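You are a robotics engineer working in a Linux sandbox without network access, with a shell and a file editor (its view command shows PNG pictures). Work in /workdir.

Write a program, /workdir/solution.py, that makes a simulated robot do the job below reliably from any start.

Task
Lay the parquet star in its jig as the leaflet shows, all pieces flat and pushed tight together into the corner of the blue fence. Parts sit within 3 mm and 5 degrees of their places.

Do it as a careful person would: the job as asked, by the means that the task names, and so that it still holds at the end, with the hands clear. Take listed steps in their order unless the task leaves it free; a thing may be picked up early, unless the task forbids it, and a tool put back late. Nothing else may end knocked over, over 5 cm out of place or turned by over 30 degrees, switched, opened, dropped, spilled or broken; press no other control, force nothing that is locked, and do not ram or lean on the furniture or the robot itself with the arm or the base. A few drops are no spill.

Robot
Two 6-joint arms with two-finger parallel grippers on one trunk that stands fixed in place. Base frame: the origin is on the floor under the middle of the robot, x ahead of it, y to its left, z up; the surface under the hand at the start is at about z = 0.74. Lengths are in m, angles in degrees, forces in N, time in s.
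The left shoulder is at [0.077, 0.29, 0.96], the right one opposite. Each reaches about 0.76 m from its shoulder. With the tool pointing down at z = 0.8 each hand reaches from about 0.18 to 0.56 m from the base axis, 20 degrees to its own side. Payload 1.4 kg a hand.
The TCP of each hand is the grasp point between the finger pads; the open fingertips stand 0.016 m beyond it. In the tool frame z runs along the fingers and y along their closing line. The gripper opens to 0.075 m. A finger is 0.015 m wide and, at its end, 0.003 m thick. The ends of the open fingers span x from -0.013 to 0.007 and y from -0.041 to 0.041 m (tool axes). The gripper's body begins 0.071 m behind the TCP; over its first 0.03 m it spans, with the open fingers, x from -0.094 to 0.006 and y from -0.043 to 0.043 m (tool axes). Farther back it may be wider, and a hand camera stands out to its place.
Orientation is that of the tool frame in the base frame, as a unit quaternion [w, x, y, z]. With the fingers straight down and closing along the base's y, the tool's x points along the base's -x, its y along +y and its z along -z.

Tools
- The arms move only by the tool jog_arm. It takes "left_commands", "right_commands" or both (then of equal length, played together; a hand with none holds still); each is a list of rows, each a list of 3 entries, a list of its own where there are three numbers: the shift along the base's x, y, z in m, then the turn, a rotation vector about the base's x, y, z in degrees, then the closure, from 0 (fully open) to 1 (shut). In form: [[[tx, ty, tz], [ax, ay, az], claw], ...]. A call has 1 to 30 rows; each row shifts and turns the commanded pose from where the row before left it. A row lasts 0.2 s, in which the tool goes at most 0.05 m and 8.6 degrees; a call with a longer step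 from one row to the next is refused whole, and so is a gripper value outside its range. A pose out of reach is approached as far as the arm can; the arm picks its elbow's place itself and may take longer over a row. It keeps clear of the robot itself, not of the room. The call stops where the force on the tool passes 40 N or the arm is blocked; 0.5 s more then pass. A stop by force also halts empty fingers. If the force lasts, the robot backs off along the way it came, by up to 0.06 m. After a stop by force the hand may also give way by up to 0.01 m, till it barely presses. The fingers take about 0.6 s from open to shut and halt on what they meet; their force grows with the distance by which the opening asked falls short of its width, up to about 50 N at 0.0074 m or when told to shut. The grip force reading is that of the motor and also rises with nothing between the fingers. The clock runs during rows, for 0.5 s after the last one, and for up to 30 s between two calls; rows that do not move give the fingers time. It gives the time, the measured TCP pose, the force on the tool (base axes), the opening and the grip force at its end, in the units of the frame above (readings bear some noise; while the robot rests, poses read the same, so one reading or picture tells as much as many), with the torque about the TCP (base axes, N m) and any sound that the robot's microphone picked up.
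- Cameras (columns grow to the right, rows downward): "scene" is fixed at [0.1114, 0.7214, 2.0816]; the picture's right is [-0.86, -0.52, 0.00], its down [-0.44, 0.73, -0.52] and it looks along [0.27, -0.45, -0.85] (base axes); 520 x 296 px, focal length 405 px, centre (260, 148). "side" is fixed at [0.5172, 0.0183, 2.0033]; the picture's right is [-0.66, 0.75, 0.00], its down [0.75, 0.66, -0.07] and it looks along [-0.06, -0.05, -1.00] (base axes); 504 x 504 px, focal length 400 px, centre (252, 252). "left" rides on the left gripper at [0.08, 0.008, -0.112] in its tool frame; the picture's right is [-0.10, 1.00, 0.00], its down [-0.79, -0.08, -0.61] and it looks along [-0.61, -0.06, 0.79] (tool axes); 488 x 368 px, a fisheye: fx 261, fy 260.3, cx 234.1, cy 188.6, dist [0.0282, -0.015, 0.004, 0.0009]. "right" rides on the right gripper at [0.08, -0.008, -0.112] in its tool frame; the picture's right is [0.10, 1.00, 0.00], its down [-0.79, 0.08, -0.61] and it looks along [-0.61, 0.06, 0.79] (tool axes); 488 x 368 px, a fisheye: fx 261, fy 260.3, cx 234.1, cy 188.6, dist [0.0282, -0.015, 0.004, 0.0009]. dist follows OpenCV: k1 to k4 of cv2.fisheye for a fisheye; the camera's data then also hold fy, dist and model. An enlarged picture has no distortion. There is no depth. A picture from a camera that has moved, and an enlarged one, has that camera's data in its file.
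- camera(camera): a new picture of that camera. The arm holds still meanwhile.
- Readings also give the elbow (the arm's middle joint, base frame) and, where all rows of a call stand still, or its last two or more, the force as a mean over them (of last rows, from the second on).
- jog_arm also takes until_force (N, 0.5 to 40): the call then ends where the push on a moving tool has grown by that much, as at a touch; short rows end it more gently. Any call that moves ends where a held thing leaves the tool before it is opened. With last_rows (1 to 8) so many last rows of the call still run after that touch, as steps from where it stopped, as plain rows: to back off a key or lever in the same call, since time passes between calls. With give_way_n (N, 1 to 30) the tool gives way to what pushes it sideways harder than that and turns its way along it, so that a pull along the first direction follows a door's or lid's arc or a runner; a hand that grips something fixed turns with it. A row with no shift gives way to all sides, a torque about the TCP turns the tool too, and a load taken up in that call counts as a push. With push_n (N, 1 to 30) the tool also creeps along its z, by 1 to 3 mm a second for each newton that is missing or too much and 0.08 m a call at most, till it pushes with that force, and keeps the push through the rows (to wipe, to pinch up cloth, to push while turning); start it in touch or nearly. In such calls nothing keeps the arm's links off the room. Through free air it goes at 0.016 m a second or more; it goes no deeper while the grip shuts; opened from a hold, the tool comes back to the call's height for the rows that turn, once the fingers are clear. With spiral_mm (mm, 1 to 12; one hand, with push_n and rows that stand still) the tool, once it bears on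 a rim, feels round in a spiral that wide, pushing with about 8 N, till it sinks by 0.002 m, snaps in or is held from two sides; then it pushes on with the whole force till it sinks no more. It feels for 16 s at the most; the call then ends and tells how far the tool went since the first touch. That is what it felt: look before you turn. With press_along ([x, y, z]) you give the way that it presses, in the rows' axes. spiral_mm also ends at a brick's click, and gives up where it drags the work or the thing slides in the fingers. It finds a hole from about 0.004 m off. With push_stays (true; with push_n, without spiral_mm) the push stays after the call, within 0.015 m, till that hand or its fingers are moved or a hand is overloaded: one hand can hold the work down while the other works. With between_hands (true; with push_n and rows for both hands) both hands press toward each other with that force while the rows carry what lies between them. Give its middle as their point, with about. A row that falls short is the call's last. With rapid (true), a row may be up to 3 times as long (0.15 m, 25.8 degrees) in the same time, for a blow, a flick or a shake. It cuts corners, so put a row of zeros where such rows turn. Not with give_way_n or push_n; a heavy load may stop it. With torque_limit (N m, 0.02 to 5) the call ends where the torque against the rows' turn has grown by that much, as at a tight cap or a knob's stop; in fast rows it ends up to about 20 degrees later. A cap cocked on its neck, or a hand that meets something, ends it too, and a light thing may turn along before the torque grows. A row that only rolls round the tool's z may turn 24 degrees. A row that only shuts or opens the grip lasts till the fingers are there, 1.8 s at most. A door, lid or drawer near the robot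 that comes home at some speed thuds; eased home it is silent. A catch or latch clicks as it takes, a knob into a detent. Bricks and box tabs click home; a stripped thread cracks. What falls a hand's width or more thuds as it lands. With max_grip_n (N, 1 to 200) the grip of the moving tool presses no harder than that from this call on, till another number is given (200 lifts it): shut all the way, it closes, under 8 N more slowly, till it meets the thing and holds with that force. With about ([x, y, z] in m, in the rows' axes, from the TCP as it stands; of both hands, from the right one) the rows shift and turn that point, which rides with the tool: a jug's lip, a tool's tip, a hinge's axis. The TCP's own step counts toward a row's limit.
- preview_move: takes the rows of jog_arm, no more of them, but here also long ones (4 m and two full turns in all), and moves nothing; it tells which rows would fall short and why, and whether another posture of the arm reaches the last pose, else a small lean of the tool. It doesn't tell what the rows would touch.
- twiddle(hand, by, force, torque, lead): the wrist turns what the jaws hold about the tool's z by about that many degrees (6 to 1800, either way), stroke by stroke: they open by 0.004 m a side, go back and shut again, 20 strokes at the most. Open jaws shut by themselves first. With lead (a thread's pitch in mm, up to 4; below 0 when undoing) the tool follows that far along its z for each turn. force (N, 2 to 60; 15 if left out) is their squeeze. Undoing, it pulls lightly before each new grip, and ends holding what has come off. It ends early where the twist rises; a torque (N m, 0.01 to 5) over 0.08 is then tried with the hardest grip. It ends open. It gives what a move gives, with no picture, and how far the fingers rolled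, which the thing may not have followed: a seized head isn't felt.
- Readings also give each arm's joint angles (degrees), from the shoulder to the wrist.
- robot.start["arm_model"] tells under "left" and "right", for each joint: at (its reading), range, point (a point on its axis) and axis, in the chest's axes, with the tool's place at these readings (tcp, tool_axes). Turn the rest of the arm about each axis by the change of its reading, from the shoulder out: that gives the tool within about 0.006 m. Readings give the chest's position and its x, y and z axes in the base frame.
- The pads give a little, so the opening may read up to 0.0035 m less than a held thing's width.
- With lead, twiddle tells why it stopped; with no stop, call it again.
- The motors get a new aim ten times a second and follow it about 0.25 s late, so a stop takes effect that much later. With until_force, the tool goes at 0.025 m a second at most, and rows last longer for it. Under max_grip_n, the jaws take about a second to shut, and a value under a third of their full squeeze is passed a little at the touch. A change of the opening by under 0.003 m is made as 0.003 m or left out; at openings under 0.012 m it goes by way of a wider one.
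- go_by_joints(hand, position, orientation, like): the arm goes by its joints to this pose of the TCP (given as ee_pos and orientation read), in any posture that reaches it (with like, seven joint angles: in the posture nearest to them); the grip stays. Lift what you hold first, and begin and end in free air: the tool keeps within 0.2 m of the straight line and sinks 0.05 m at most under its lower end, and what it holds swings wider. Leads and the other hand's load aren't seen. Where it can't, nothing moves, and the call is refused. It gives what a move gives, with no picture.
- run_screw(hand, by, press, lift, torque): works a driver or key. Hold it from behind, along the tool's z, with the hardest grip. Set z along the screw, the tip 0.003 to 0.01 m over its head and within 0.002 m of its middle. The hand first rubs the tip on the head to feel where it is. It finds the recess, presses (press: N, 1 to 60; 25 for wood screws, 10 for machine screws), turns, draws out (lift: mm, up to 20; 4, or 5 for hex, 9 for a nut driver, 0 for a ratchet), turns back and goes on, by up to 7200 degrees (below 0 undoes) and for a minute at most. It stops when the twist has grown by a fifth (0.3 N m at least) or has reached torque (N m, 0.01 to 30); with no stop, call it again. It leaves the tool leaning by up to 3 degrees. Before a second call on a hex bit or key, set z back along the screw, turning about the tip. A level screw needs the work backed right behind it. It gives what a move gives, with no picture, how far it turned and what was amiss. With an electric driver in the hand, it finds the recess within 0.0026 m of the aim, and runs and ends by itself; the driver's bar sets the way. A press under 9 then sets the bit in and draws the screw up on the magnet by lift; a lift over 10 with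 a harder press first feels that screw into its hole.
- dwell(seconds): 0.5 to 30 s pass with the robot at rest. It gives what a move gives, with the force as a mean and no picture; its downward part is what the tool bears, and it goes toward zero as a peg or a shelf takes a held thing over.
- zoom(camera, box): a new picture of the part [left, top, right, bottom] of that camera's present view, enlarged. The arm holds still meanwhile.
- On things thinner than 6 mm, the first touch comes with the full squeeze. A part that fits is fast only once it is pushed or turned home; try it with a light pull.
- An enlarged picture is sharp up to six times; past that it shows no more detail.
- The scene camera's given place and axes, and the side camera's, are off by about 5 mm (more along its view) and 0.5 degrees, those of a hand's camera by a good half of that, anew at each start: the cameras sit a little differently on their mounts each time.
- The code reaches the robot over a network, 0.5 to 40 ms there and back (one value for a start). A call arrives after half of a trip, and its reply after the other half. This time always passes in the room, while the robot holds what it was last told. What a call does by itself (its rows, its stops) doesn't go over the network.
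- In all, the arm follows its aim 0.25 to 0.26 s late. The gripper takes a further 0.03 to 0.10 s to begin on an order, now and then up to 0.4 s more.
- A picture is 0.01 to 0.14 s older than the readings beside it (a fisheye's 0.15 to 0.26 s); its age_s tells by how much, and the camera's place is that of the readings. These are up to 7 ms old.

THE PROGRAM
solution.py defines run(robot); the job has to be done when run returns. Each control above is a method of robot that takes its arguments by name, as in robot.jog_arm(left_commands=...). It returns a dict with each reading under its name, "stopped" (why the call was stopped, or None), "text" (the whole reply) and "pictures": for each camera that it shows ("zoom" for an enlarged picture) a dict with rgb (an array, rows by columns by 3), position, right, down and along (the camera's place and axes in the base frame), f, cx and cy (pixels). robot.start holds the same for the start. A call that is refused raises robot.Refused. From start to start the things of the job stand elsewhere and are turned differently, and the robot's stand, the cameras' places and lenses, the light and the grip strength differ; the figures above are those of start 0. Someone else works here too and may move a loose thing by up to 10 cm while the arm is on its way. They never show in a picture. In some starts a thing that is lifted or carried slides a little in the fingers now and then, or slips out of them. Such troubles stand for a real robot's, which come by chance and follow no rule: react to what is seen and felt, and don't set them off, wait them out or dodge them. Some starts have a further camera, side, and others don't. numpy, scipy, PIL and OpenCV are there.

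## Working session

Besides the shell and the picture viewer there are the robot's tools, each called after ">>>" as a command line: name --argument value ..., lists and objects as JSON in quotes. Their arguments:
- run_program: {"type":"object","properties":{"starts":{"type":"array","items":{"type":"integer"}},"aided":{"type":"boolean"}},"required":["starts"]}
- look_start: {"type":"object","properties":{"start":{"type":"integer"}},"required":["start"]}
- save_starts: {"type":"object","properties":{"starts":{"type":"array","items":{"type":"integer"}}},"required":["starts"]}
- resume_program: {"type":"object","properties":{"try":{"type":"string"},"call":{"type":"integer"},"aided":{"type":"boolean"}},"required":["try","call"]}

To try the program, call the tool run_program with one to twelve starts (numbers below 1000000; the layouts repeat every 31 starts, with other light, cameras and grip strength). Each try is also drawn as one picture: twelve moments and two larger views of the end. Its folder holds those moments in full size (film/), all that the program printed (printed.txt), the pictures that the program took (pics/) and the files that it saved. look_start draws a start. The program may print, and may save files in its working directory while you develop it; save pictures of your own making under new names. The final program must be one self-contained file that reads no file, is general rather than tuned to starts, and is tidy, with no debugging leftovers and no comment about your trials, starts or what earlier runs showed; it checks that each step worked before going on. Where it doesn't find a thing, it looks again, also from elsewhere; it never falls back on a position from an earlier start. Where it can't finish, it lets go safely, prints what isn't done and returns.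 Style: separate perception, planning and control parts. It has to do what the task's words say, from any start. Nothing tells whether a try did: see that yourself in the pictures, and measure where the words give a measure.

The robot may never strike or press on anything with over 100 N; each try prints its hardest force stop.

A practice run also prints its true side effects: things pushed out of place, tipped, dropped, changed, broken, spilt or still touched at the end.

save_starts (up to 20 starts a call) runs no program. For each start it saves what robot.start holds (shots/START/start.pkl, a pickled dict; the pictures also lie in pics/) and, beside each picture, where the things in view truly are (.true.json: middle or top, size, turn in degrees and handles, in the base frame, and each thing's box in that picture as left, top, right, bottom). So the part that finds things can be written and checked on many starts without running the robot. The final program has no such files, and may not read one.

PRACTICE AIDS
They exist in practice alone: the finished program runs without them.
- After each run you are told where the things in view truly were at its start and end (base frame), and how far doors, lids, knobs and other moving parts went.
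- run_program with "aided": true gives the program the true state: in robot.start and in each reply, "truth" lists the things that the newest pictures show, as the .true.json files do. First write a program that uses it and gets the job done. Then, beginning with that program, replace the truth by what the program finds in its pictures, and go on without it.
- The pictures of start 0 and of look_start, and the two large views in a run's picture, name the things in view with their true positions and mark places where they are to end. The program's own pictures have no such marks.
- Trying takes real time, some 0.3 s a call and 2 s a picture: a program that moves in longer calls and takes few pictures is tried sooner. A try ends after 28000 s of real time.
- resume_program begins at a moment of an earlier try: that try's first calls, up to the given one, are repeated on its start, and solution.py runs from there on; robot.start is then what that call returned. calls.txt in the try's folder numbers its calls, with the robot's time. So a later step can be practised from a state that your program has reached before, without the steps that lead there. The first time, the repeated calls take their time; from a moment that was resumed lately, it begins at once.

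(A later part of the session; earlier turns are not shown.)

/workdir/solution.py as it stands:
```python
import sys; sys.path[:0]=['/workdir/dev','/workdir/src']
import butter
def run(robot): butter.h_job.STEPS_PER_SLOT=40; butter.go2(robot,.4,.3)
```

```bash
cd /workdir && cat src/a_geometry.py src/b_robot.py
```

```text
"""Lays the parquet star in its jig.

The hand cameras find the jig and the twenty pieces and calibrate the arms on the way. Each piece
is then carried to just short of its place, in the leaflet's order, and pushed home with the
fingertips. Every step is looked at afterwards and repeated if it did not work.

Parts: geometry, the robot's shape, perception, planning, control, and the job itself.
"""
import itertools
import os
from collections import Counter
from dataclasses import dataclass

os.environ.setdefault("OPENBLAS_NUM_THREADS", "1")

import cv2
import numpy as np
from scipy import sparse

cv2.setNumThreads(1)

# ======================================================================================
# Geometry: frames, polygons, the pieces and the pattern
# ======================================================================================

MM = 1e-3
DEG = np.pi / 180

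TABLE = 0.74
BOARD = TABLE + 12 * MM
THICKNESS = 19 * MM
SIDE = 55 * MM
SLANT = SIDE / np.sqrt(2)
BORDER = 28 * MM
FIELD = 2 * SIDE + 2 * SLANT
PANEL = FIELD + 2 * BORDER
PLAY = 0.2 * MM
BOARD_REACH = 265 * MM
FENCE_WIDTH = 19 * MM
FENCE_HEIGHT = 10 * MM
BOARD_COLOUR = np.array([-0.38, 0.34, 0.7])


def turn(axis, angle):
    """Rotation matrices about a coordinate axis, for one angle or an array of them."""
    angle = np.asarray(angle, float)
    i, j = (axis + 1) % 3, (axis + 2) % 3
    out = np.zeros(angle.shape + (3, 3))
    out[..., axis, axis] = 1
    out[..., i, i] = out[..., j, j] = np.cos(angle)
    out[..., j, i] = np.sin(angle)
    out[..., i, j] = -out[..., j, i]
    return out


def frame(position=(0, 0, 0), rotation=np.eye(3)):
    position, rotation = np.asarray(position, float), np.asarray(rotation, float)
    out = np.zeros(np.broadcast_shapes(position.shape[:-1], rotation.shape[:-2]) + (4, 4))
    out[..., :3, :3], out[..., :3, 3], out[..., 3, 3] = rotation, position, 1
    return out


def inverse(frames):
    back = frames[..., :3, :3].swapaxes(-1, -2)
    return frame(-(back @ frames[..., :3, 3:])[..., 0], back)


def apply(frames, points):
    return points @ frames[..., :3, :3].swapaxes(-1, -2) + frames[..., None, :3, 3]


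def nudge(twist):
    """The frames that are shifted by the first three numbers and turned a little by the others."""
    return frame(twist[..., :3], turn(0, twist[..., 3]) @ turn(1, twist[..., 4]) @ turn(2, twist[..., 5]))


def rotation_vector(rotation):
    spin = (rotation - rotation.T)[[2, 0, 1], [1, 2, 0]] / 2
    sine = np.linalg.norm(spin)
    return spin * np.arctan2(sine, (np.trace(rotation) - 1) / 2) / max(sine, 1e-12)


def lying(pose, level):
    """The frame of something that lies at pose (x, y, yaw) on a surface at this level."""
    pose = np.asarray(pose, float)
    out = frame(rotation=turn(2, pose[..., 2]))
    out[..., :2, 3], out[..., 2, 3] = pose[..., :2], level
    return out


def flat_pose(frames):
    yaw = np.arctan2(frames[..., 1, 0], frames[..., 0, 0])
    return np.concatenate([frames[..., :2, 3], yaw[..., None]], -1)


def wrap(angle, period=2 * np.pi):
    return (angle + period / 2) % period - period / 2


def direction(angle):
    return np.stack([np.cos(angle), np.sin(angle)], -1)


def bearing(vector):
    return np.arctan2(vector[..., 1], vector[..., 0])


def length(vector):
    return np.sqrt((vector * vector).sum(-1))


def cross(a, b):
    return a[..., 0] * b[..., 1] - a[..., 1] * b[..., 0]


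def rotated(points, angle):
    cos, sin = np.cos(angle), np.sin(angle)
    x, y = points[..., 0], points[..., 1]
    return np.stack([cos * x - sin * y, sin * x + cos * y], -1)


def placed(points, pose):
    """Plane points of a thing's own frame, seen from the frame in which it lies at pose."""
    pose = np.asarray(pose, float)
    return rotated(points, pose[..., None, 2]) + pose[..., None, :2]


def compose(outer, inner):
    inner = np.asarray(inner, float)
    return np.concatenate([rotated(inner[..., :2], outer[2]) + outer[:2], inner[..., 2:] + outer[2]], -1)


def relative(outer, pose):
    pose = np.asarray(pose, float)
    return np.concatenate([rotated(pose[..., :2] - outer[:2], -outer[2]), pose[..., 2:] - outer[2]], -1)


def box(x0, x1, y0, y1):
    return np.array([(x0, y0), (x1, y0), (x1, y1), (x0, y1)], float)


def normals(polygon):
    """Outward normals of an anticlockwise polygon; side i runs from corner i to the next."""
    sides = np.roll(polygon, -1, -2) - polygon
    return sides[..., ::-1] * (1, -1) / length(sides)[..., None]


def outside(points, polygon):
    """How far points lie outside a convex polygon's farthest side line; negative inside."""
    across = normals(polygon)
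    return (points @ across.T - (across * polygon).sum(1)).max(-1)


def gap(a, b):
    """The widest gap between convex polygons along one of their normals; negative on overlap."""
    def one_way(p, q):
        across = normals(p)
        return ((q @ across.swapaxes(-1, -2)).min(-2) - (across * p).sum(-1)).max(-1)
    return np.maximum(one_way(a, b), one_way(b, a))


def least_gap(polygons, others, far=40 * MM):
    """For each quadrilateral its gap to the nearest of the others, up to `far`."""
    flat = polygons.reshape(-1, 4, 2)
    middles = flat.mean(1)
    sizes = length(flat - middles[:, None]).max(1)
    gaps = np.full(len(flat), far)
    for other in others:
        close = outside(middles, other) < gaps + sizes
        gaps[close] = np.minimum(gaps[close], gap(flat[close], other))
    return gaps.reshape(polygons.shape[:-2])


def inset(polygon, by):
    after = normals(polygon)
    before = np.roll(after, 1, 0)
    return polygon - by * (after + before) / (1 + (after * before).sum(1))[:, None]


def along(path, step):
    """Evenly spread points on a polyline, with their tangents and the lengths of their legs."""
    points, tangents, legs = [], [], []
    for start, end in zip(path, path[1:]):
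        leg = length(end - start)
        count = max(int(leg > MM), round(leg / step))
        points += list(start + np.outer((np.arange(count) + 0.5) / count, end - start))
        tangents += [(end - start) / leg] * count
        legs += [leg] * count
    return np.array(points), np.array(tangents), np.array(legs)


def closed(polygon):
    return np.vstack([polygon, polygon[:1]])


def raised(points, z):
    return np.concatenate([points, np.broadcast_to(z, points.shape[:-1])[..., None]], -1)


def prism_planes(polygon, low, high):
    """The six planes (normal, -offset) that bound a prism over a quadrilateral."""
    across = normals(polygon)
    walls = np.c_[across, np.zeros(4), -(across * polygon).sum(1)]
    return np.vstack([walls, (0, 0, 1, -high), (0, 0, -1, low)])


class Shape:
    """A rigid thing made of prisms. The last ones, all equally high, show its colour on top.

    A colour is (brightness, red against green, yellow against blue) in logarithms, with the
    table as zero.
    """

    def __init__(self, name, prisms, colour, period, step=4 * MM):
        self.name, self.colour, self.period = name, np.array(colour, np.float32), period
        self.outline, _, self.height = prisms[-1]
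        self.corners = np.vstack([raised(self.outline, z) for z in prisms[-1][1:]])
        self.planes = np.array([prism_planes(*prism) for prism in prisms])
        self.radius = max(length(polygon).max() for polygon, _, _ in prisms)
        self.area = cross(self.outline, np.roll(self.outline, -1, 0)).sum() / 2
        edges = [along(raised(closed(polygon), z), step) for polygon, *heights in prisms for z in heights]
        self.edge_points, self.edge_tangents, legs = map(np.concatenate, zip(*edges))
        self.edge_weights = (2 + legs / (60 * MM)) * step / legs
        tops = [polygon for polygon, _, high in prisms if high == self.height]
        rims = [along(closed(polygon), 2 * step) for polygon in tops]
        self.rim, tangents, legs = map(np.concatenate, zip(*rims))
        self.rim_bearings, self.rim_weights = bearing(tangents) + np.pi / 2, 1 + 80 * MM / legs
        core = np.vstack([along(closed(inset(polygon, 4 * MM)), 3 * step)[0] for polygon in tops])
        self.core = core[np.min([outside(core, polygon) for polygon in tops], 0) < -3.9 * MM]


def piece_shape(name, corners, colour, period, step=4 * MM):
    return Shape(name, [(inset(np.array(corners), PLAY), 0, THICKNESS)], colour, period, step)


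LONG, SHORT = SIDE * direction(np.pi / 8)
RHOMB = [(LONG, 0), (0, SHORT), (-LONG, 0), (0, -SHORT)]
MAPLE = piece_shape("maple diamond", RHOMB, (0.0, 0.25, 0.52), np.pi)
WALNUT = piece_shape("walnut diamond", RHOMB, (-1.03, 0.59, 0.54), np.pi)
SQUARE = piece_shape("oak square", box(-SIDE / 2, SIDE / 2, -SIDE / 2, SIDE / 2), (-0.36, 0.6, 1.12), np.pi / 2)
APEX = 2 * SLANT / 3 - PLAY
TRIANGLE = piece_shape("cherry triangle", [(-SLANT, -SLANT / 3), (SLANT, -SLANT / 3), (PLAY, APEX), (-PLAY, APEX)],
                       (-0.76, 1.5, 1.09), 2 * np.pi)
STRIP = piece_shape("ash strip", [(-PANEL / 2, -BORDER / 2), (PANEL / 2, -BORDER / 2), (FIELD / 2, BORDER / 2),
                                  (-FIELD / 2, BORDER / 2)], (-0.52, 0.13, 0.13), 2 * np.pi, 6 * MM)
PIECE_SHAPES = (MAPLE, WALNUT, SQUARE, TRIANGLE, STRIP)
PIECES_PER_SHAPE = 4
HALF_TURN = np.array([0, 0, np.pi])

# The jig's frame has its origin in the fence's inner corner; the board lies toward -x and -y.
BOARD_OUTLINE = box(-BOARD_REACH, FENCE_WIDTH, -BOARD_REACH, FENCE_WIDTH)
FENCES = (box(0, FENCE_WIDTH, -BOARD_REACH, FENCE_WIDTH), box(-BOARD_REACH, 0, 0, FENCE_WIDTH))
JIG = Shape("jig", [(BOARD_OUTLINE, 0, BOARD - TABLE)]
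            + [(fence, BOARD - TABLE, BOARD - TABLE + FENCE_HEIGHT) for fence in FENCES],
            (-0.75, -0.8, -0.97), 2 * np.pi, 8 * MM)

# The leaflet leans away from the robot; its frame is at the middle of its lower edge.
LEAFLET_WIDTH, LEAFLET_HEIGHT, LEAFLET_SLOPE = 0.42, 0.297, 60 * DEG


class Slot:
    """A piece's place in the pattern, given by its bearing from the star's middle."""

    def __init__(self, shape, degrees, leeway=0.0):
        angle = degrees * DEG
        distance, yaw = {STRIP: ((FIELD + BORDER) / 2, angle + np.pi / 2),
                         TRIANGLE: (FIELD / 2 - SLANT / 3, angle + np.pi / 2),
                         SQUARE: ((FIELD - SIDE) / np.sqrt(2), 0)}.get(shape, (LONG, angle))
        self.shape, self.leeway = shape, leeway
        self.pose = np.r_[(distance * direction(angle) - PANEL / 2) * (1 - PLAY / BORDER), yaw]


# The leaflet's order. The left triangle is left a little out until the two diamonds after it are
# in, since the second of them slides in between it and the first.
SLOTS = [Slot(STRIP, 0), Slot(STRIP, 90),
         Slot(SQUARE, 45), Slot(TRIANGLE, 0), Slot(TRIANGLE, 90, leeway=12 * MM),
         Slot(MAPLE, 22.5), Slot(WALNUT, 67.5),
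         Slot(MAPLE, 112.5), Slot(WALNUT, -22.5),
         Slot(SQUARE, -45), Slot(SQUARE, 135),
         Slot(WALNUT, 157.5), Slot(MAPLE, -67.5),
         Slot(MAPLE, -157.5), Slot(WALNUT, -112.5),
         Slot(SQUARE, -135), Slot(TRIANGLE, -90), Slot(TRIANGLE, 180),
         Slot(STRIP, -90), Slot(STRIP, 180)]
from a_geometry import *

# ======================================================================================
# The robot's shape: arm kinematics and the gripper
# ======================================================================================

HANDS = {"left": 1, "right": -1}
SHOULDER_OFFSET, UPPER_ARM, FOREARM, WRIST = 0.02, 0.264, 0.2523, 0.0739
ELBOW_STRAIGHT = 13.76 * DEG
WRIST_TO_TCP = np.array([0.044, 0, 0.1663])
JOINT_LOW = np.array([-120, -80, 30, -83, 8, -112]) * DEG
JOINT_HIGH = np.array([120, 110, 168, 83, 172, 112]) * DEG

# The robot keeps two balls (x, y, z, radius) that ride on each hand off its trunk, a box.
HAND_BALLS = np.array([(-41, 0, -72, 151), (125, 0, -118, 67)]) * MM
TRUNK_CORNER = np.array([0.1, 0.387, 0.81])
TIGHTEST_FOLD = 152 * DEG

MAX_OPENING = 75 * MM
TIP = 16 * MM
# A finger's sections from the tip back: z, x of its back, x of its camera side, thickness.
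FINGER = np.array([(16, -6.5, 6, 2.3), (-11, -27, 6, 7.1), (-50, -58, 6, 24), (-70, -94, 6, 28)]) * MM
# The lines (x, y beyond the pad, z) along which the hand's camera sees a finger's outline.
FINGER_OUTLINE = [np.array(line) * MM for line in ([(5.5, 2.5, 14), (5.5, 7.1, -11), (5.5, 16, -32)],
                                                   [(-7.2, 0, 14), (-19.9, 0, -1), (-42.4, 0, -36)],
                                                   [(5.6, 0, 15), (5.6, 2, 15)])]
# Boxes (x0, x1, y0, y1, z0, z1) round the finger rail, the motor and the camera.
GRIPPER_BOXES = np.array([(-94, 8, -52, 52, -88, -53), (-76, -12, -32, 32, -170, -88),
                          (74, 102, -22, 22, -136, -108)]) * MM


def shoulder(hand):
    return np.array([0.06, 0.3 * HANDS[hand], 0.96])


def forward(hand, joints):
    """The tool frames for these joint angles."""
    side = HANDS[hand]
    swing, lift, elbow, bend, sway, roll = np.moveaxis(joints, -1, 0)
    forearm, pitch = lift + elbow - ELBOW_STRAIGHT, lift + elbow + bend
    out = SHOULDER_OFFSET + UPPER_ARM * np.sin(lift) + FOREARM * np.sin(forearm) + WRIST * np.sin(pitch)
    up = UPPER_ARM * np.cos(lift) + FOREARM * np.cos(forearm) + WRIST * np.cos(pitch)
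    wrist = shoulder(hand) + np.stack([out * np.cos(swing), -side * out * np.sin(swing), up], -1)
    rotation = turn(2, -side * swing) @ turn(1, pitch) @ turn(0, side * (np.pi / 2 - sway)) @ turn(2, -side * roll)
    return frame(wrist + rotation @ WRIST_TO_TCP, rotation)


def backward(hand, tools):
    """The joint angles for these tool frames, elbow up. Out of reach, the elbow is straight."""
    side = HANDS[hand]
    wrist = tools[..., :3, 3] - tools[..., :3, :3] @ WRIST_TO_TCP - shoulder(hand)
    azimuth = bearing(wrist)
    local = turn(2, -azimuth) @ tools[..., :3, :3]
    pitch = np.arctan2(local[..., 0, 2], local[..., 2, 2]) % (2 * np.pi)
    local = turn(1, -pitch) @ local
    sway = np.arctan2(-local[..., 1, 2], local[..., 2, 2])
    roll = np.arctan2(-local[..., 0, 1], local[..., 0, 0])
    out = length(wrist[..., :2]) - SHOULDER_OFFSET - WRIST * np.sin(pitch)
    up = wrist[..., 2] - WRIST * np.cos(pitch)
    fold = np.arccos(np.clip((out**2 + up**2 - UPPER_ARM**2 - FOREARM**2) / (2 * UPPER_ARM * FOREARM), -1, 1))
    lift = np.arctan2(out, up) - np.arctan2(FOREARM * np.sin(fold), UPPER_ARM + FOREARM * np.cos(fold))
    elbow = fold + ELBOW_STRAIGHT
    return np.stack([-side * azimuth, lift, elbow, pitch - lift - elbow, np.pi / 2 - side * sway, -side * roll], -1)


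def joint_room(joints):
    """The angle left to the nearest joint limit; negative if out of reach."""
    return np.minimum(joints - JOINT_LOW, JOINT_HIGH - joints).min(-1)


def arm_room(hand, joints):
    """Like joint_room, but the hand also has to stay off the trunk and its own shoulder."""
    balls = abs(apply(forward(hand, joints), HAND_BALLS[:, :3]))
    off_trunk = (length(np.maximum(balls - TRUNK_CORNER, 0)) - HAND_BALLS[:, 3]).min(-1)
    return np.min([joint_room(joints), off_trunk / FOREARM, TIGHTEST_FOLD + joints[..., 1] - joints[..., 2]], 0)


def within_limits(joints):
    """The nearest joint angles in range; an arm that is too straight is drawn in along itself."""
    fold = np.maximum(JOINT_LOW[2] - joints[..., 2:3], 0)
    return np.clip(joints + fold * (0, -0.5, 1, -0.5, 0, 0), JOINT_LOW, JOINT_HIGH)


def posture(tip, heading, tilt=0.0, roll=0.0):
    """The fingertips are at tip and point down but for a tilt toward heading. At no roll the
    camera looks along the heading and the fingers close across it."""
    return np.stack(np.broadcast_arrays(*np.moveaxis(np.asarray(tip, float), -1, 0), heading, tilt, roll), -1)


def tool_frame(postures):
    rotation = turn(2, postures[..., 3]) @ turn(1, np.pi - postures[..., 4]) @ turn(2, postures[..., 5])
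    return frame(postures[..., :3] - TIP * rotation[..., 2], rotation)


def upright_posture(tool):
    """A tool frame's posture, with no roll wherever the fingers close nearly level."""
    pointing = tool[:3, 2]
    heading = bearing(tool[:3, 1]) - np.pi / 2 if abs(tool[2, 1]) < 0.15 else bearing(pointing)
    tilt = np.arctan2(pointing[:2] @ direction(heading), -pointing[2])
    rest = (turn(2, heading) @ turn(1, np.pi - tilt)).T @ tool[:3, :3]
    return posture(fingertips(tool), heading, tilt, bearing(rest[:, 0]))


def fingertips(tools):
    return tools[..., :3, 3] + TIP * tools[..., :3, 2]


def read_tool(reading, hand):
    w, *axis = reading[hand + "_orientation"]
    size = max(np.linalg.norm(axis), 1e-12)
    return frame(reading[hand + "_ee_pos"], cv2.Rodrigues(np.array(axis) / size * 2 * np.arctan2(size, w))[0])


def finger_corners(opening):
    """The corners of the fingers' sections in the tool frame, as (finger, section, corner, xyz)."""
    corners = np.array([[(back, 0, z), (front, 0, z), (front, thick, z), (back, FINGER[0, 3], z)]
                        for z, back, front, thick in FINGER])
    corners = corners + np.multiply.outer(opening, (0, 0.5, 0))[..., None, None, :]
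    return np.stack([corners, corners * (1, -1, 1)], -4)


def finger_prints(postures, openings, level):
    """Quadrilaterals round what the fingers have below a level, and whether they have any."""
    tools = tool_frame(postures)[..., None, None, :, :]
    tips, roots = np.moveaxis(apply(tools, finger_corners(openings)[..., :2, :, :]), -3, 0)
    share = np.clip((level - tips[..., 2:]) / np.maximum(roots[..., 2:] - tips[..., 2:], MM), 0, 1.6)
    points = np.concatenate([tips, tips + share * (roots - tips)], -2)
    ways = direction(postures[..., 3, None, None] + np.array([45, 135, 225, 315]) * DEG)
    extent = ways @ points[..., :2].swapaxes(-1, -2) - (points[..., None, :, 2] > level + 1e-6)
    corners = np.take_along_axis(points[..., :2], extent.argmax(-1)[..., None], -2)
    return corners + 0.1 * MM * ways, tips[..., 2].min(-1) < level


def box_points(x0, x1, y0, y1, z0, z1):
    sides = [np.linspace(a, b, 2 + int((b - a) / 0.025)) for a, b in ((x0, x1), (y0, y1), (z0, z1))]
    return np.array([p for p in itertools.product(*sides) if p[0] == x1 or p[1] in (y0, y1) or p[2] == z1])


BODY_POINTS = np.vstack([box_points(*part) for part in GRIPPER_BOXES])
HULL_POINTS = np.vstack([list(itertools.product(*part.reshape(3, 2))) for part in GRIPPER_BOXES]
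                        + [finger_corners(MAX_OPENING)[:, 0].reshape(-1, 3)])


def gripper_planes(opening, margin=2 * MM):
    """Six planes round each part of the gripper that hides things from its camera."""
    parts = [prism_planes(box(-0.1, 0.012, -0.075, 0.075), -0.2, -0.062)]
    for side, (near, far) in itertools.product((1, -1), zip(FINGER[:2], FINGER[[1, 3]])):
        slope = (far - near) / (far[0] - near[0])
        back, outer = near[1] - slope[1] * near[0], near[3] - slope[3] * near[0]
        parts.append([(0, 0, 1, -near[0]), (0, 0, -1, far[0]), (1, 0, 0, -near[2]), (0, -side, 0, opening / 2),
                      (-1, 0, slope[1], back), (0, side, -slope[3], -outer - opening / 2)])
    return np.array(parts, float) - (0, 0, 0, margin)
```

```bash
cd /workdir && cp dev/sol_dev.py solution.py && cat solution.py && cat src/c_vision.py
```

```text
import sys; sys.path[:0]=['/workdir/dev','/workdir/src']
import real
def run(robot): real.go(robot)
from b_robot import *

# ======================================================================================
# Perception: pictures, finding shapes in them, fitting their edges
# ======================================================================================

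FAINT_EDGE = 0.08
PLAN_PIXEL = 2 * MM
SHADE = 0.35


def hidden(points, eye, planes):
    """Which points lie behind one of the convex solids given by planes (solid, plane, 4)."""
    if not len(planes):
        return np.zeros(len(points), bool)
    at_point = planes[..., :3] @ points.T + planes[..., 3:] + 0.3 * MM
    change = (planes[..., :3] @ eye + planes[..., 3] + 0.3 * MM)[..., None] - at_point
    crossing = -at_point / np.where(change == 0, 1e-12, change)
    enters = np.where(change < 0, crossing, 0).max(1)
    leaves = np.where(change < 0, 1, crossing).min(1)
    return (np.maximum(enters, 0) < np.minimum(leaves, 1)).any(0)


def likeness(colours, colour, shade=0.0):
    """How much colours look like a wood or paint, from 0 to 1. Light and sheen change brightness
    and saturation more than hue."""
    saturation = length(colour[1:])
    red, yellow = direction(bearing(colour[1:]))
    spreads = np.array([[0.4], [0.11 + 0.2 * saturation], [0.13 + 0.05 * saturation]])
    measure = np.float32([(1, 0, 0), (0, red, yellow), (0, -yellow, red)] / spreads)
    off = colours - colour
    off[..., 0] -= np.clip(off[..., 0], -shade, 0)
    return 1 / (1 + ((off @ measure.T) ** 2).sum(-1) ** 2 / 4)


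class View:
    """A picture with its lens. `camera` is where it was taken from, as far as that is known."""

    def __init__(self, picture):
        left, _, right = np.linalg.svd(np.stack([picture["right"], picture["down"], picture["along"]], 1))
        self.reported = self.camera = frame(picture["position"], left @ right)
        self.focal = np.array([picture["f"], picture.get("fy", picture["f"])])
        self.centre = np.array([picture["cx"], picture["cy"]]) - 0.5
        self.fisheye = picture["dist"] if picture.get("model") == "fisheye" else None
        self.size = np.array(picture["rgb"].shape[1::-1])
        red, green, blue = cv2.split(np.log(picture["rgb"].astype(np.float32) + 12))
        colours = np.dstack([(red + green + blue) / 3, 2.5 * (red - green), red + green - 2 * blue])
        self.colours = cv2.GaussianBlur(colours, (0, 0), 0.7)
        self.blockers = np.zeros((0, 6, 4))

    def pixels(self, local):
        """Pixel positions of points given in the camera's frame."""
        if self.fisheye is None:
            return local[..., :2] / np.maximum(local[..., 2:], 1e-4) * self.focal + self.centre
        off_axis = length(local[..., :2]) + 1e-12
        angle = np.arctan2(off_axis, local[..., 2])
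        radius = angle * np.polyval([*self.fisheye[::-1], 1], np.minimum(angle, 1.5) ** 2)
        return local[..., :2] * (radius / off_axis)[..., None] * self.focal + self.centre

    def local(self, points):
        return apply(inverse(self.camera), points)

    def sample(self, pixels):
        grid = pixels.astype(np.float32).reshape(len(pixels), -1, 2)
        values = cv2.remap(self.colours, grid, None, cv2.INTER_LINEAR, borderMode=cv2.BORDER_REPLICATE)
        return values.reshape(pixels.shape[:-1] + (3,))

    def shows(self, local, solids=()):
        """Which points of the camera's frame are in the picture and not behind a solid."""
        pixels = self.pixels(local)
        seen = ((pixels > 4) & (pixels < self.size - 5)).all(-1) & (local[:, 2] > 0.45 * length(local))
        seen[seen] = ~hidden(local[seen], np.zeros(3), np.concatenate([self.blockers, *solids]))
        return seen

    def nearest_edges(self, pixels, across, reach):
        """For each pixel the offset of the likeliest edge along `across`, and that edge's strength."""
        offsets = np.arange(-reach - 1.5, reach + 1.6, 0.5)
        sideways = across[:, None, None, ::-1] * (1, -1) * np.array([-1.5, 0, 1.5])[:, None]
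        profile = self.sample(pixels[:, None, None] + offsets[:, None, None] * across[:, None, None] + sideways).mean(2)
        step, offsets = length(profile[:, 4:] - profile[:, :-4]), offsets[3:-3]
        before, here, after = step[:, :-2], step[:, 1:-1], step[:, 2:]
        merit = ((here >= before) & (here > after)) * np.sqrt(here) * np.exp(-(offsets / reach) ** 2)
        best = np.arange(len(step)), merit.argmax(1)
        shift = (before - after)[best] / np.minimum((before - 2 * here + after)[best], -1e-6) / 4
        return offsets[best[1]] + np.clip(shift, -0.5, 0.5), here[best] * (merit[best] > 0)


class PlanView:
    """A rectangle of a view as seen from above at one height, in which flat tops are searched."""

    def __init__(self, view, low, high, height):
        self.origin, self.height, self.eye = np.asarray(low, float), height, view.camera[:3, 3]
        axes = [np.arange(a, b, PLAN_PIXEL) for a, b in zip(low, high)]
        self.grid = np.stack(np.meshgrid(*axes, indexing="ij"), -1)
        local = view.local(raised(self.grid, height))
        coarse = local[1::3, 1::3]
        seen = view.shows(coarse.reshape(-1, 3)).reshape(coarse.shape[:2])
        self.seen = cv2.resize(seen.astype(np.float32), local.shape[1::-1]) > 0.8
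        self.colours = cv2.GaussianBlur(view.sample(view.pixels(local)), (0, 0), 0.6)
        down, right = np.gradient(self.colours, axis=(0, 1))
        xx, xy, yy = (down * down).sum(2), (down * right).sum(2), (right * right).sum(2)
        grain = np.dstack([xx - yy, 2 * xy]) * (self.seen / (xx + yy + FAINT_EDGE**2))[..., None]
        self.grain = cv2.GaussianBlur(grain, (0, 0), 0.8).reshape(-1, 2)

    def best_poses(self, shape, allowed, yaws, handicap=None):
        """Poses apart from each other, with the origin on an allowed pixel, at which a shape's top
        fits; the best comes first. handicap(poses) is taken off their scores."""
        width = self.seen.shape[1]
        colour = np.where(self.seen, likeness(self.colours, shape.colour), 0.45).ravel()
        places = np.flatnonzero(allowed)[:, None]
        scores = []
        for yaw in yaws:
            rim, core = (np.rint(rotated(points, yaw) / PLAN_PIXEL).astype(int) @ (width, 1)
                         for points in (shape.rim, shape.core))
            wanted = direction(2 * (shape.rim_bearings + yaw)) * shape.rim_weights[:, None] / shape.rim_weights.sum()
            wanted = wanted.astype(np.float32).ravel()
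            edges = self.grain.take(places + rim, 0, mode="clip").reshape(len(places), -1) @ wanted
            scores.append(edges + 0.6 * colour.take(places + core, mode="clip").mean(1))
        scores = np.array(scores)
        poses = np.c_[self.grid.reshape(-1, 2)[places[:, 0]], np.asarray(yaws)[scores.argmax(0)]]
        scores = scores.max(0) - (handicap(poses) if handicap else 0)
        while scores.max() > 0.55:
            pose = poses[scores.argmax()]
            yield pose
            same = outside(poses[:, :2], placed(shape.outline, pose)) < 0
            scores[same & (abs(wrap(poses[:, 2] - pose[2], np.pi)) < 20 * DEG) | (length(poses[:, :2] - pose[:2]) < 8 * MM)] = 0

    def shadow(self, points):
        """Where points at any height show in the plan."""
        return self.eye[:2] + (points[..., :2] - self.eye[:2]) * (self.eye[2] - self.height) / (self.eye[2] - points[..., 2:])

    def index(self, points):
        """The numbers of the pixels at these points of the plan."""
        pixels = np.clip((points - self.origin) / PLAN_PIXEL + 0.5, 0, np.array(self.seen.shape) - 1).astype(int)
        return pixels[..., 0] * self.seen.shape[1] + pixels[..., 1]

    def silhouette(self, outline, low, high):
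        """Which pixels a prism covers."""
        corners = (self.shadow(np.vstack([raised(outline, low), raised(outline, high)])) - self.origin) / PLAN_PIXEL
        return cv2.fillConvexPoly(np.zeros(self.seen.shape, np.uint8), cv2.convexHull(np.int32(corners[:, ::-1] + 0.5)), 1) > 0

    def likely_places(self, shape, free, most=1500):
        """The free pixels whose surroundings look most like the middle of such a piece."""
        colour = likeness(self.colours, shape.colour) * (self.seen & free)
        inner = cv2.GaussianBlur(colour, (0, 0), 3)
        merit = (inner > 0.45) * (inner - 0.6 * cv2.blur(colour, (27, 27)))
        merit[::2, ::2] = merit[1::2, 1::2] = 0
        return merit > max(0.1, np.partition(merit.ravel(), -most)[-most])


@dataclass
class Edges:
    """Points on the edges of several bodies, each in the frame of the body that owns it."""
    points: np.ndarray
    tangents: np.ndarray
    weights: np.ndarray
    owners: np.ndarray

    @classmethod
    def visible(cls, view, shapes, frames, solids=()):
        """The edges that a view shows of shapes at these frames of the camera."""
        solids = [*solids, *(shape.planes @ inverse(at) for shape, at in zip(shapes, frames))]
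        parts = [(s.edge_points, s.edge_tangents, s.edge_weights, np.full(len(s.edge_points), i))
                 for i, s in enumerate(shapes)]
        edges = cls(*map(np.concatenate, zip(*parts)))
        return edges.select(view.shows(edges.moved(frames)[0], solids))

    def select(self, which):
        return Edges(self.points[which], self.tangents[which], self.weights[which], self.owners[which])

    def moved(self, frames):
        frames = np.asarray(frames)[self.owners]
        rotation = frames[:, :3, :3]
        return (np.einsum("nij,nj->ni", rotation, self.points) + frames[:, :3, 3],
                np.einsum("nij,nj->ni", rotation, self.tangents))

    def drawn(self, view, frames):
        """The points in the camera's frame, their pixels, and the edges' normals in the picture."""
        local, tangents = self.moved(frames)
        pixels = view.pixels(local)
        run = view.pixels(local + 1e-4 * tangents) - pixels
        return local, pixels, run[:, ::-1] * (1, -1) / (length(run)[:, None] + 1e-12)

    def support(self, view, frames):
        """For each point, how clearly the picture has an edge right there, from 0 to 1."""
        local, pixels, across = self.drawn(view, frames)
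        offset, strength = view.nearest_edges(pixels, across, 2)
        slack = 0.9 + 0.4 * MM * view.focal[0] / length(local)
        return strength**2 / (strength**2 + FAINT_EDGE**2) / (1 + (offset / slack) ** 4)

    def rate(self, view, frames):
        """The mean support of one body's edges at each of many frames."""
        count = len(self.points)
        copies = self.select(np.tile(np.arange(count), len(frames)))
        copies.owners = np.repeat(np.arange(len(frames)), count)
        return copies.support(view, frames).reshape(len(frames), count) @ self.weights / self.weights.sum()


def fit_edges(view, edges, model, mean, covariance, reaches, start=None, guide=None):
    """Updates a Gaussian estimate of parameters so that modelled edges meet those of the picture.

    model(parameters) gives the bodies' frames in the camera's frame, also for a stack of
    parameter vectors. Each round looks for edges within its reach in pixels. With `guide`, the edges are drawn to these frames instead.
    """
    state = (mean if start is None else start).copy()
    prior = np.linalg.inv(covariance)
    for reach in reaches:
        frames = model(state)
        local, pixels, across = edges.drawn(view, frames)
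        if guide is None:
            offset, strength = view.nearest_edges(pixels, across, reach)
        else:
            offset, strength = ((edges.drawn(view, guide)[1] - pixels) * across).sum(1), 1.0
        slope = np.stack([((view.pixels(local + 1e-6 * e) - pixels) * across).sum(1) for e in np.eye(3)], 1) / 1e-6
        moves = (model(state + 1e-6 * np.eye(len(state))) - frames) @ inverse(frames) / 1e-6
        twists = moves[:, :, [0, 1, 2, 2, 0, 1], [3, 3, 3, 1, 2, 0]].transpose(1, 2, 0)
        jacobian = np.einsum("ni,nik->nk", np.c_[slope, np.cross(local, slope)], twists[edges.owners])
        noise = np.hypot(0.4, 0.2 * MM * view.focal[0] / length(local)) * max(1, reach / 4)
        trust = edges.weights * strength**2 / (strength**2 + FAINT_EDGE**2) / noise**2
        step = np.zeros(len(state))
        for width in (6, 3, 2, 1.5, 1.5):
            weights = trust / (1 + ((offset - jacobian @ step) / (width * noise)) ** 2) ** 2
            information = prior + jacobian.T @ (jacobian * weights[:, None])
            step = np.linalg.solve(information, jacobian.T @ (weights * offset) + prior @ (mean - state))
        state += step
    return state, np.linalg.inv(information)


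def refine_pose(view, shape, pose, level, solids):
    """Fits a lying shape to the picture's edges near pose."""
    def model(state):
        return (inverse(view.camera) @ lying(state, level))[..., None, :, :]

    edges = Edges.visible(view, [shape], model(pose), solids)
    if len(edges.points) < 12:
        return pose
    return fit_edges(view, edges, model, pose, np.diag([5 * MM, 5 * MM, 6 * DEG]) ** 2, (4, 3))[0]


def slide_strip(view, pose, level, solids, reach):
    """Shifts a strip along its length to where its ends show best; gives how well they do."""
    edges = Edges.visible(view, [STRIP], [inverse(view.camera) @ lying(pose, level)], solids)
    ends = edges.select(abs(edges.tangents[:, 1]) > 0.5)
    if len(ends.points) < 4:
        return pose, 0.0
    poses = compose(pose, np.outer(np.arange(-reach, reach, 1.5 * MM), (1, 0, 0)))
    rates = ends.rate(view, inverse(view.camera) @ lying(poses, level))
    return poses[rates.argmax()], rates.max()


def fit_piece(view, shape, pose, level, solids):
    """Like refine_pose, but a strip may also lie farther along or the other way round."""
    pose = refine_pose(view, shape, pose, level, solids)
    if shape is not STRIP:
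        return pose
    pose, _ = max((slide_strip(view, pose + flip * HALF_TURN, level, solids, 45 * MM) for flip in (0, 1)), key=lambda fit: fit[1])
    return refine_pose(view, shape, pose, level, solids)


def appraise(view, shape, local, solids):
    """The share of a shape's top that is in view, and how well the picture bears it out there."""
    core = apply(local, raised(shape.core, shape.height))
    seen = view.shows(core, solids)
    edges = Edges.visible(view, [shape], [local], solids)
    if seen.sum() < 3 or len(edges.points) < 10:
        return 0.0, 0.0
    support = edges.support(view, [local])
    outline = np.average(support, weights=edges.weights)
    return seen.mean(), outline * np.sqrt(likeness(view.sample(view.pixels(core[seen])), shape.colour).mean())
```

```bash
cd /workdir && sed -n 1,340p src/d_world.py
```

```text
from c_vision import *

# ======================================================================================
# Perception: the estimate of where the arms and the things truly are
# ======================================================================================

# Per arm: joint offsets and gains, sag under load, the tool's length, camera mount, shoulder
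# mount, passing joint errors, and the noise of one picture's pose.
OFFSETS, GAINS, SAG, STRETCH, MOUNT, BASE, PASSING, JITTER = (
    slice(a, b) for a, b in itertools.pairwise((0, 6, 12, 15, 16, 22, 28, 34, 40)))
ARM_SPREAD = np.r_[[2 * DEG] * 6, [0.01] * 6, 0.02, 0.02, 0.06, 5 * MM, [3 * MM] * 3, [0.3 * DEG] * 3,
                   [8 * MM] * 3, [0.3 * DEG] * 3, [0.15 * DEG] * 3, [0.3 * DEG] * 3, [0.5 * MM] * 3, [0.1 * DEG] * 3]
USUAL_JOINTS = np.array([0, 20, 90, 60, 90, 0]) * DEG
UNSURE = np.array([10 * MM, 10 * MM, 10 * DEG])
TABLE_AREA = np.array([(0.12, -0.76), (0.92, 0.76)])
CLEAR_SCORE, SURE_SCORE, FAIR_SCORE = 0.8, 0.62, 0.45
LEAST_ELEVATION = 24 * DEG


def joint_errors(joints, parameters):
    """By how much the joints truly stand beyond their readings."""
    _, lift, elbow, bend, _, _ = np.moveaxis(joints, -1, 0)
    levers = np.sin(np.stack([lift, lift + elbow - ELBOW_STRAIGHT, lift + elbow + bend], -1)) * (0.85, 0.5, 0.16)
    errors = parameters[..., OFFSETS] + parameters[..., PASSING] + parameters[..., GAINS] * (joints - USUAL_JOINTS)
    errors[..., 1:4] += parameters[..., SAG] * np.cumsum(levers[..., ::-1], -1)[..., ::-1]
    return errors


def mountings(hand, parameters):
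    """The errors of an arm's frames at its two ends."""
    return (frame(shoulder(hand)) @ nudge(parameters[..., BASE]) @ frame(-shoulder(hand)),
            frame(parameters[..., STRETCH] * (0, 0, 1)))


def true_tool(hand, joints, parameters):
    base, end = mountings(hand, parameters)
    return base @ forward(hand, joints + joint_errors(joints, parameters)) @ end


def camera_on_hand(view, mount, opening):
    """The error of a hand camera's mount and its covariance, from the fingers' outline."""
    lines = [along((line + (0, opening / 2, 0)) * (1, side, 1), 2 * MM) for line in FINGER_OUTLINE for side in (1, -1)]
    points, tangents, legs = map(np.concatenate, zip(*lines))
    edges = Edges(points, tangents, np.where(legs < 3 * MM, 3.0, 0.4), np.zeros(len(legs), int))

    def model(state):
        return inverse(mount @ nudge(state))[..., None, :, :]

    shifts = [np.r_[x, y, 0, 0, 0, 0] * MM for x in range(-8, 9) for y in range(-8, 9)]
    start = max(shifts, key=lambda shift: edges.support(view, model(shift)) @ edges.weights)
    return fit_edges(view, edges, model, np.zeros(6), np.diag(ARM_SPREAD[MOUNT] ** 2), (4, 3, 2), start)


class Thing:
    """The jig or a piece. Its pose is part of the world's state.

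    Pictures hardly show whether a strip stands on its edge, so `on_edge` tells if that is known otherwise.
    """

    def __init__(self, world, shape):
        self.world, self.shape = world, shape
        self.index = len(world.state) + np.arange(3)
        self.level = TABLE
        self.present = True
        self.in_hand = False
        self.score = 0.0
        self.sightings = 0
        self.misses = 0.0
        self.searches = 0
        self.seen_at = -1
        self.on_edge = False if shape is STRIP else None
        self.seen_to = []

    def sighted(self, score):
        self.score, self.seen_at, self.misses, self.searches = score, self.world.pictures, 0.0, 0
        self.sightings += 1

    @property
    def pose(self):
        return self.world.state[self.index]

    @property
    def frame(self):
        return lying(self.pose, self.level)

    @property
    def outline(self):
        return placed(self.shape.outline, self.pose)

    @property
    def top(self):
        return raised(self.outline, self.level + THICKNESS)


@dataclass
class Load:
    """A piece in a hand, with its frame in that of the tool and the posture at which it was taken."""
    piece: Thing
    grasp: np.ndarray
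    origin: np.ndarray
    score: float = 0.0

    @property
    def corners(self):
        return apply(self.grasp, self.piece.shape.corners)


class Leaflet:
    """The leaflet behind the jig, which the hands must not touch. It shows as a bright plate."""

    def __init__(self):
        self.places = np.array(list(itertools.product(np.arange(70, 141, 7) * MM, np.arange(-200, 1, 7) * MM,
                                                      np.arange(-12, 13, 2.4) * DEG)))
        self.evidence = -1e-3 * length(self.places - self.places.mean(0))
        rim, tangents, _ = along(np.array([(-1, 0.4), (-1, 0), (1, 0), (1, 0.4)]) * (LEAFLET_WIDTH / 2, LEAFLET_HEIGHT), 0.022)
        inward = tangents[:, ::-1] * (-5 * MM, 5 * MM)
        across, up = np.vstack([rim + inward, rim - inward]).T
        self.probes = np.c_[up * np.cos(LEAFLET_SLOPE), across, 5 * MM + up * np.sin(LEAFLET_SLOPE)]

    def watch(self, view, jig):
        local = apply(inverse(view.camera) @ lying(compose(jig.pose, self.places), TABLE), self.probes)
        seen = view.shows(local.reshape(-1, 3)).reshape(len(local), 2, -1).all(1)
        inner, outer = view.sample(view.pixels(local))[..., 0].reshape(len(local), 2, -1).swapaxes(0, 1)
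        self.evidence += (np.tanh((inner - np.maximum(outer, -0.1)) / 0.25) * seen).sum(1)

    def outline(self, jig):
        pose = compose(jig.pose, self.places[self.evidence.argmax()])
        return placed(box(-10 * MM, 0.2, -LEAFLET_WIDTH / 2 - 4 * MM, LEAFLET_WIDTH / 2 + 4 * MM), pose)

    def planes(self, jig):
        outline = self.outline(jig)
        face = np.r_[normals(outline)[3] * np.sin(LEAFLET_SLOPE), np.cos(LEAFLET_SLOPE)]
        return np.vstack([prism_planes(outline, 0, TABLE + LEAFLET_HEIGHT), np.r_[face, -face @ raised(outline[0], TABLE + 5 * MM)]])


class World:
    """One Kalman filter over both arms' errors and the poses of all things found so far."""

    def __init__(self, start):
        self.state = np.zeros(2 * len(ARM_SPREAD))
        self.covariance = np.diag(np.tile(ARM_SPREAD, 2) ** 2)
        self.arms = dict(zip(HANDS, np.arange(len(self.state)).reshape(2, -1)))
        self.mounts, self.last_joints, self.white, self.spots = {}, {}, {}, []
        self.jig, self.leaflet, self.pieces, self.pictures = None, Leaflet(), [], 0
        self.rng, self.surprised, self.mishaps = np.random.default_rng(0), False, []
        for hand in HANDS:
            tool = read_tool(start, hand)
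            self.mounts[hand] = inverse(tool) @ View(start["pictures"][hand]).reported
            self.last_joints[hand] = backward(hand, tool)

    # ---- the arms

    def tool(self, hand, reading):
        """Where the tool truly is when it reads as this frame."""
        return true_tool(hand, backward(hand, reading), self.state[self.arms[hand]])

    def joints_for(self, hand, tools):
        """The joint readings at which the tool truly is at these frames."""
        parameters = self.state[self.arms[hand]]
        base, end = mountings(hand, parameters)
        wanted = backward(hand, inverse(base) @ tools @ inverse(end))
        return wanted - joint_errors(wanted - joint_errors(wanted, parameters), parameters)

    def camera(self, hand, joints, parameters):
        return (true_tool(hand, joints, parameters) @ self.mounts[hand]
                @ nudge(parameters[..., MOUNT] + parameters[..., JITTER]))

    def calibrate_mount(self, hand, view, opening):
        self.restart(self.arms[hand][MOUNT], *camera_on_hand(view, self.mounts[hand], opening))

    def restart(self, index, mean, covariance):
        self.state[index] = mean
        self.covariance[index], self.covariance[:, index] = 0, 0
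        self.covariance[np.ix_(index, index)] = covariance

    def arm_moved(self, hand, joints):
        """Lets the passing errors of the last picture fade with the way that the arm has gone."""
        index = self.arms[hand][PASSING]
        kept = 0.9 * np.exp(-np.linalg.norm(joints - self.last_joints[hand]) / 0.6)
        self.state[index] *= kept
        self.covariance[index] *= kept
        self.covariance[:, index] *= kept
        self.covariance[index, index] += (1 - kept**2) * ARM_SPREAD[PASSING] ** 2
        self.restart(self.arms[hand][JITTER], 0, np.diag(ARM_SPREAD[JITTER] ** 2))
        self.last_joints[hand] = joints

    # ---- the things

    @property
    def things(self):
        return [thing for thing in [self.jig, *self.pieces] if thing and thing.present]

    @property
    def work_area(self):
        """A polygon that lies on the table for certain, as it spans what has been seen lying there."""
        return cv2.convexHull(np.float32(self.spots))[:, 0].astype(float)

    def note_area(self):
        self.spots += [corner for piece in self.pieces if piece.present for corner in piece.outline]
        self.spots += list(placed(BOARD_OUTLINE, self.jig.pose))

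    def level_at(self, point):
        return BOARD if self.jig and outside(point, placed(BOARD_OUTLINE, self.jig.pose)) < 0 else TABLE

    def prisms(self, but=None):
        """The outlines and heights of all that lies about; a lost piece counts till it has been sought."""
        return ([(placed(BOARD_OUTLINE, self.jig.pose), BOARD)]
                + [(placed(fence, self.jig.pose), BOARD + FENCE_HEIGHT) for fence in FENCES]
                + [(piece.outline, piece.level + THICKNESS) for piece in self.pieces
                   if piece is not but and (piece.present or (self.is_missing(piece) and not piece.searches))])

    def ground(self, points, but):
        return np.max([np.where(outside(points, outline) < 0, top, TABLE) for outline, top in self.prisms(but)], 0)

    def count(self, shape):
        return sum(piece.shape is shape and (piece.present or piece.in_hand) for piece in self.pieces)

    def is_missing(self, piece):
        """Whether a piece that was known for sure has gone, with no other found in its stead."""
        return not (piece.present or piece.in_hand) and piece.sightings > 1 and self.count(piece.shape) < PIECES_PER_SHAPE

    def can_lie(self, shape, pose):
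        """Whether the jig leaves room for a piece to lie flat at a pose."""
        parts = [BOARD_OUTLINE] if self.level_at(pose[:2]) == TABLE else FENCES
        return least_gap(placed(shape.outline, pose), [placed(part, self.jig.pose) for part in parts]) > -8 * MM

    def add(self, shape):
        thing = Thing(self, shape)
        self.state, self.covariance = np.pad(self.state, (0, 3)), np.pad(self.covariance, (0, 3))
        if shape is JIG:
            self.jig = thing
        else:
            self.pieces.append(thing)
        return thing

    def put(self, thing, pose, spread=UNSURE):
        """Notes that a thing now lies about here."""
        self.restart(thing.index, pose, np.diag(spread**2))
        thing.level = TABLE if thing is self.jig else self.level_at(pose[:2])
        thing.present, thing.in_hand = True, False

    def loosen(self, thing, spread):
        self.covariance[thing.index, thing.index] += spread**2

    def find_held(self, view, shape, grasp):
        """Where in the tool's frame a view shows the piece that was gripped at `grasp`, and how well.

        A top that is seen edge-on, or a strip that has swung, would borrow the support of other edges,
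        so these count less.
        """
        def model(state):
            return (inverse(view.mount) @ nudge(state) @ grasp)[..., None, :, :]

        def merit(states):
            frames = model(states)[:, 0]
            eye_heights = inverse(frames)[:, 2, 3] - shape.height
            swings = abs(states[:, 4]) * (shape is STRIP)
            return edges.rate(view, frames) * np.clip(0.4 + eye_heights / (30 * MM), 0, 1) - swings / (35 * DEG)

        edges = Edges.visible(view, [shape], model(np.zeros(6)))
        if len(edges.points) < 10:
            return grasp, 0.0
        spread = np.array([5 * MM, 0.7 * MM, 5 * MM, 1 * DEG, 6 * DEG, 1 * DEG])
        tries = np.array([(x, 0, z, 0, swing, 0) for x, z in itertools.product(np.arange(-2, 2.1, 0.4), repeat=2)
                          for swing in (-1, 0, 1)])
        start = spread * tries[np.argmax(merit(spread * tries) - 0.03 * length(tries))]
        state, _ = fit_edges(view, edges, model, np.zeros(6), np.diag(spread**2), (5, 4, 3), start)
        return nudge(state) @ grasp, merit(state[None])[0]

    def solids(self, view, but=None):
        return [thing.shape.planes @ inverse(thing.frame) @ view.camera for thing in self.things if thing is not but]

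    def appraise(self, view, thing):
        return appraise(view, thing.shape, inverse(view.camera) @ thing.frame, self.solids(view, but=thing))

    # ---- taking in a picture

    def observe(self, hand, view, reading, opening, load=None):
        """Updates the arm's errors, its load and the things in view from one picture of its camera."""
        joints = backward(hand, reading)
        self.arm_moved(hand, joints)
        self.pictures += 1
        parameters = self.state[self.arms[hand]]
        view.camera = self.camera(hand, joints, parameters)
        view.mount = self.mounts[hand] @ nudge(parameters[MOUNT])
        view.blockers = gripper_planes(opening) @ view.mount
        if load:
            grasp, load.score = self.find_held(view, load.piece.shape, load.grasp)
            load.grasp = grasp if load.score > FAIR_SCORE else load.grasp
            planes = (load.piece.shape.planes - (0, 0, 0, 3 * MM)) @ inverse(load.grasp) @ view.mount
            view.blockers = np.concatenate([view.blockers, planes])
        self.balance_colours(hand, view)
        if self.jig is None and not self.discover_jig(hand, view):
            return
        self.judge(hand, view, self.register(hand, view, joints))
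        self.drop_doubles()
        if not load:
            self.discover_pieces(hand, view)

    def register(self, hand, view, joints):
        """Fits the estimate to a view and gives the share in view and the score of each thing.

        Where the camera's place is vague or the fit poor, it is tried from several guesses.
        """
        mean, covariance, fleeting = self.state, self.covariance, self.arms[hand][np.r_[PASSING, JITTER]]
        things = self.nearby(view)
        vague = min((self.doubt(hand, thing)[:2].max() for thing in things), default=0) > 9 * MM
        fits = []
        for attempt in range(20 if vague else 5):
            self.covariance = covariance.copy()
            self.covariance[fleeting, fleeting] *= 25 if attempt and not vague else 1
            if attempt:
                self.state = self.rng.multivariate_normal(mean, self.covariance, method="eigh")
            if attempt > 9:
                self.state = max(fits, key=lambda fit: fit[0])[1] + 0.4 * (self.state - mean)
            view.camera = self.camera(hand, joints, self.state[self.arms[hand]])
            matches, self.state = self.match(hand, view, things), mean
            self.align(hand, view, joints, matches, (9, 7, 5, 4, 3, 2) if vague else (5, 4, 3, 2))
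            verdicts = {thing: self.appraise(view, thing) for thing in things}
            weights = [share * (3 if thing is self.jig else 1) + 1e-6 for thing, (share, _) in verdicts.items()]
            quality = np.average([score for _, score in verdicts.values()], weights=weights) if things else 1
            fits.append((quality + 0.03 * (attempt == 0), self.state, self.covariance, view.camera, verdicts))
            if quality > SURE_SCORE and not vague:
                break
        self.surprised = max(fits, key=lambda fit: fit[0]) is not fits[0]
        quality, self.state, self.covariance, view.camera, verdicts = max(fits, key=lambda fit: fit[0])
        if quality > FAIR_SCORE:
            return verdicts
        self.state, self.covariance, view.camera = mean, covariance, self.camera(hand, joints, mean[self.arms[hand]])
        return {thing: self.appraise(view, thing) for thing in things}

    def balance_colours(self, hand, view):
        """Shifts a view's colours so that the bare table is zero."""
        grid = np.stack(np.meshgrid(np.arange(0.27, 0.72, 0.008), np.arange(-0.6, 0.6, 0.008)), -1).reshape(-1, 2)
        for thing in self.things:
            grid = grid[outside(grid, placed(BOARD_OUTLINE, thing.pose) if thing is self.jig else thing.outline) > 0.02]
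        local = view.local(raised(grid, TABLE))
        local = local[view.shows(local) & (length(local) < 0.55)]
        if len(local) > 250 or hand not in self.white:
            colours = view.sample(view.pixels(local))
```

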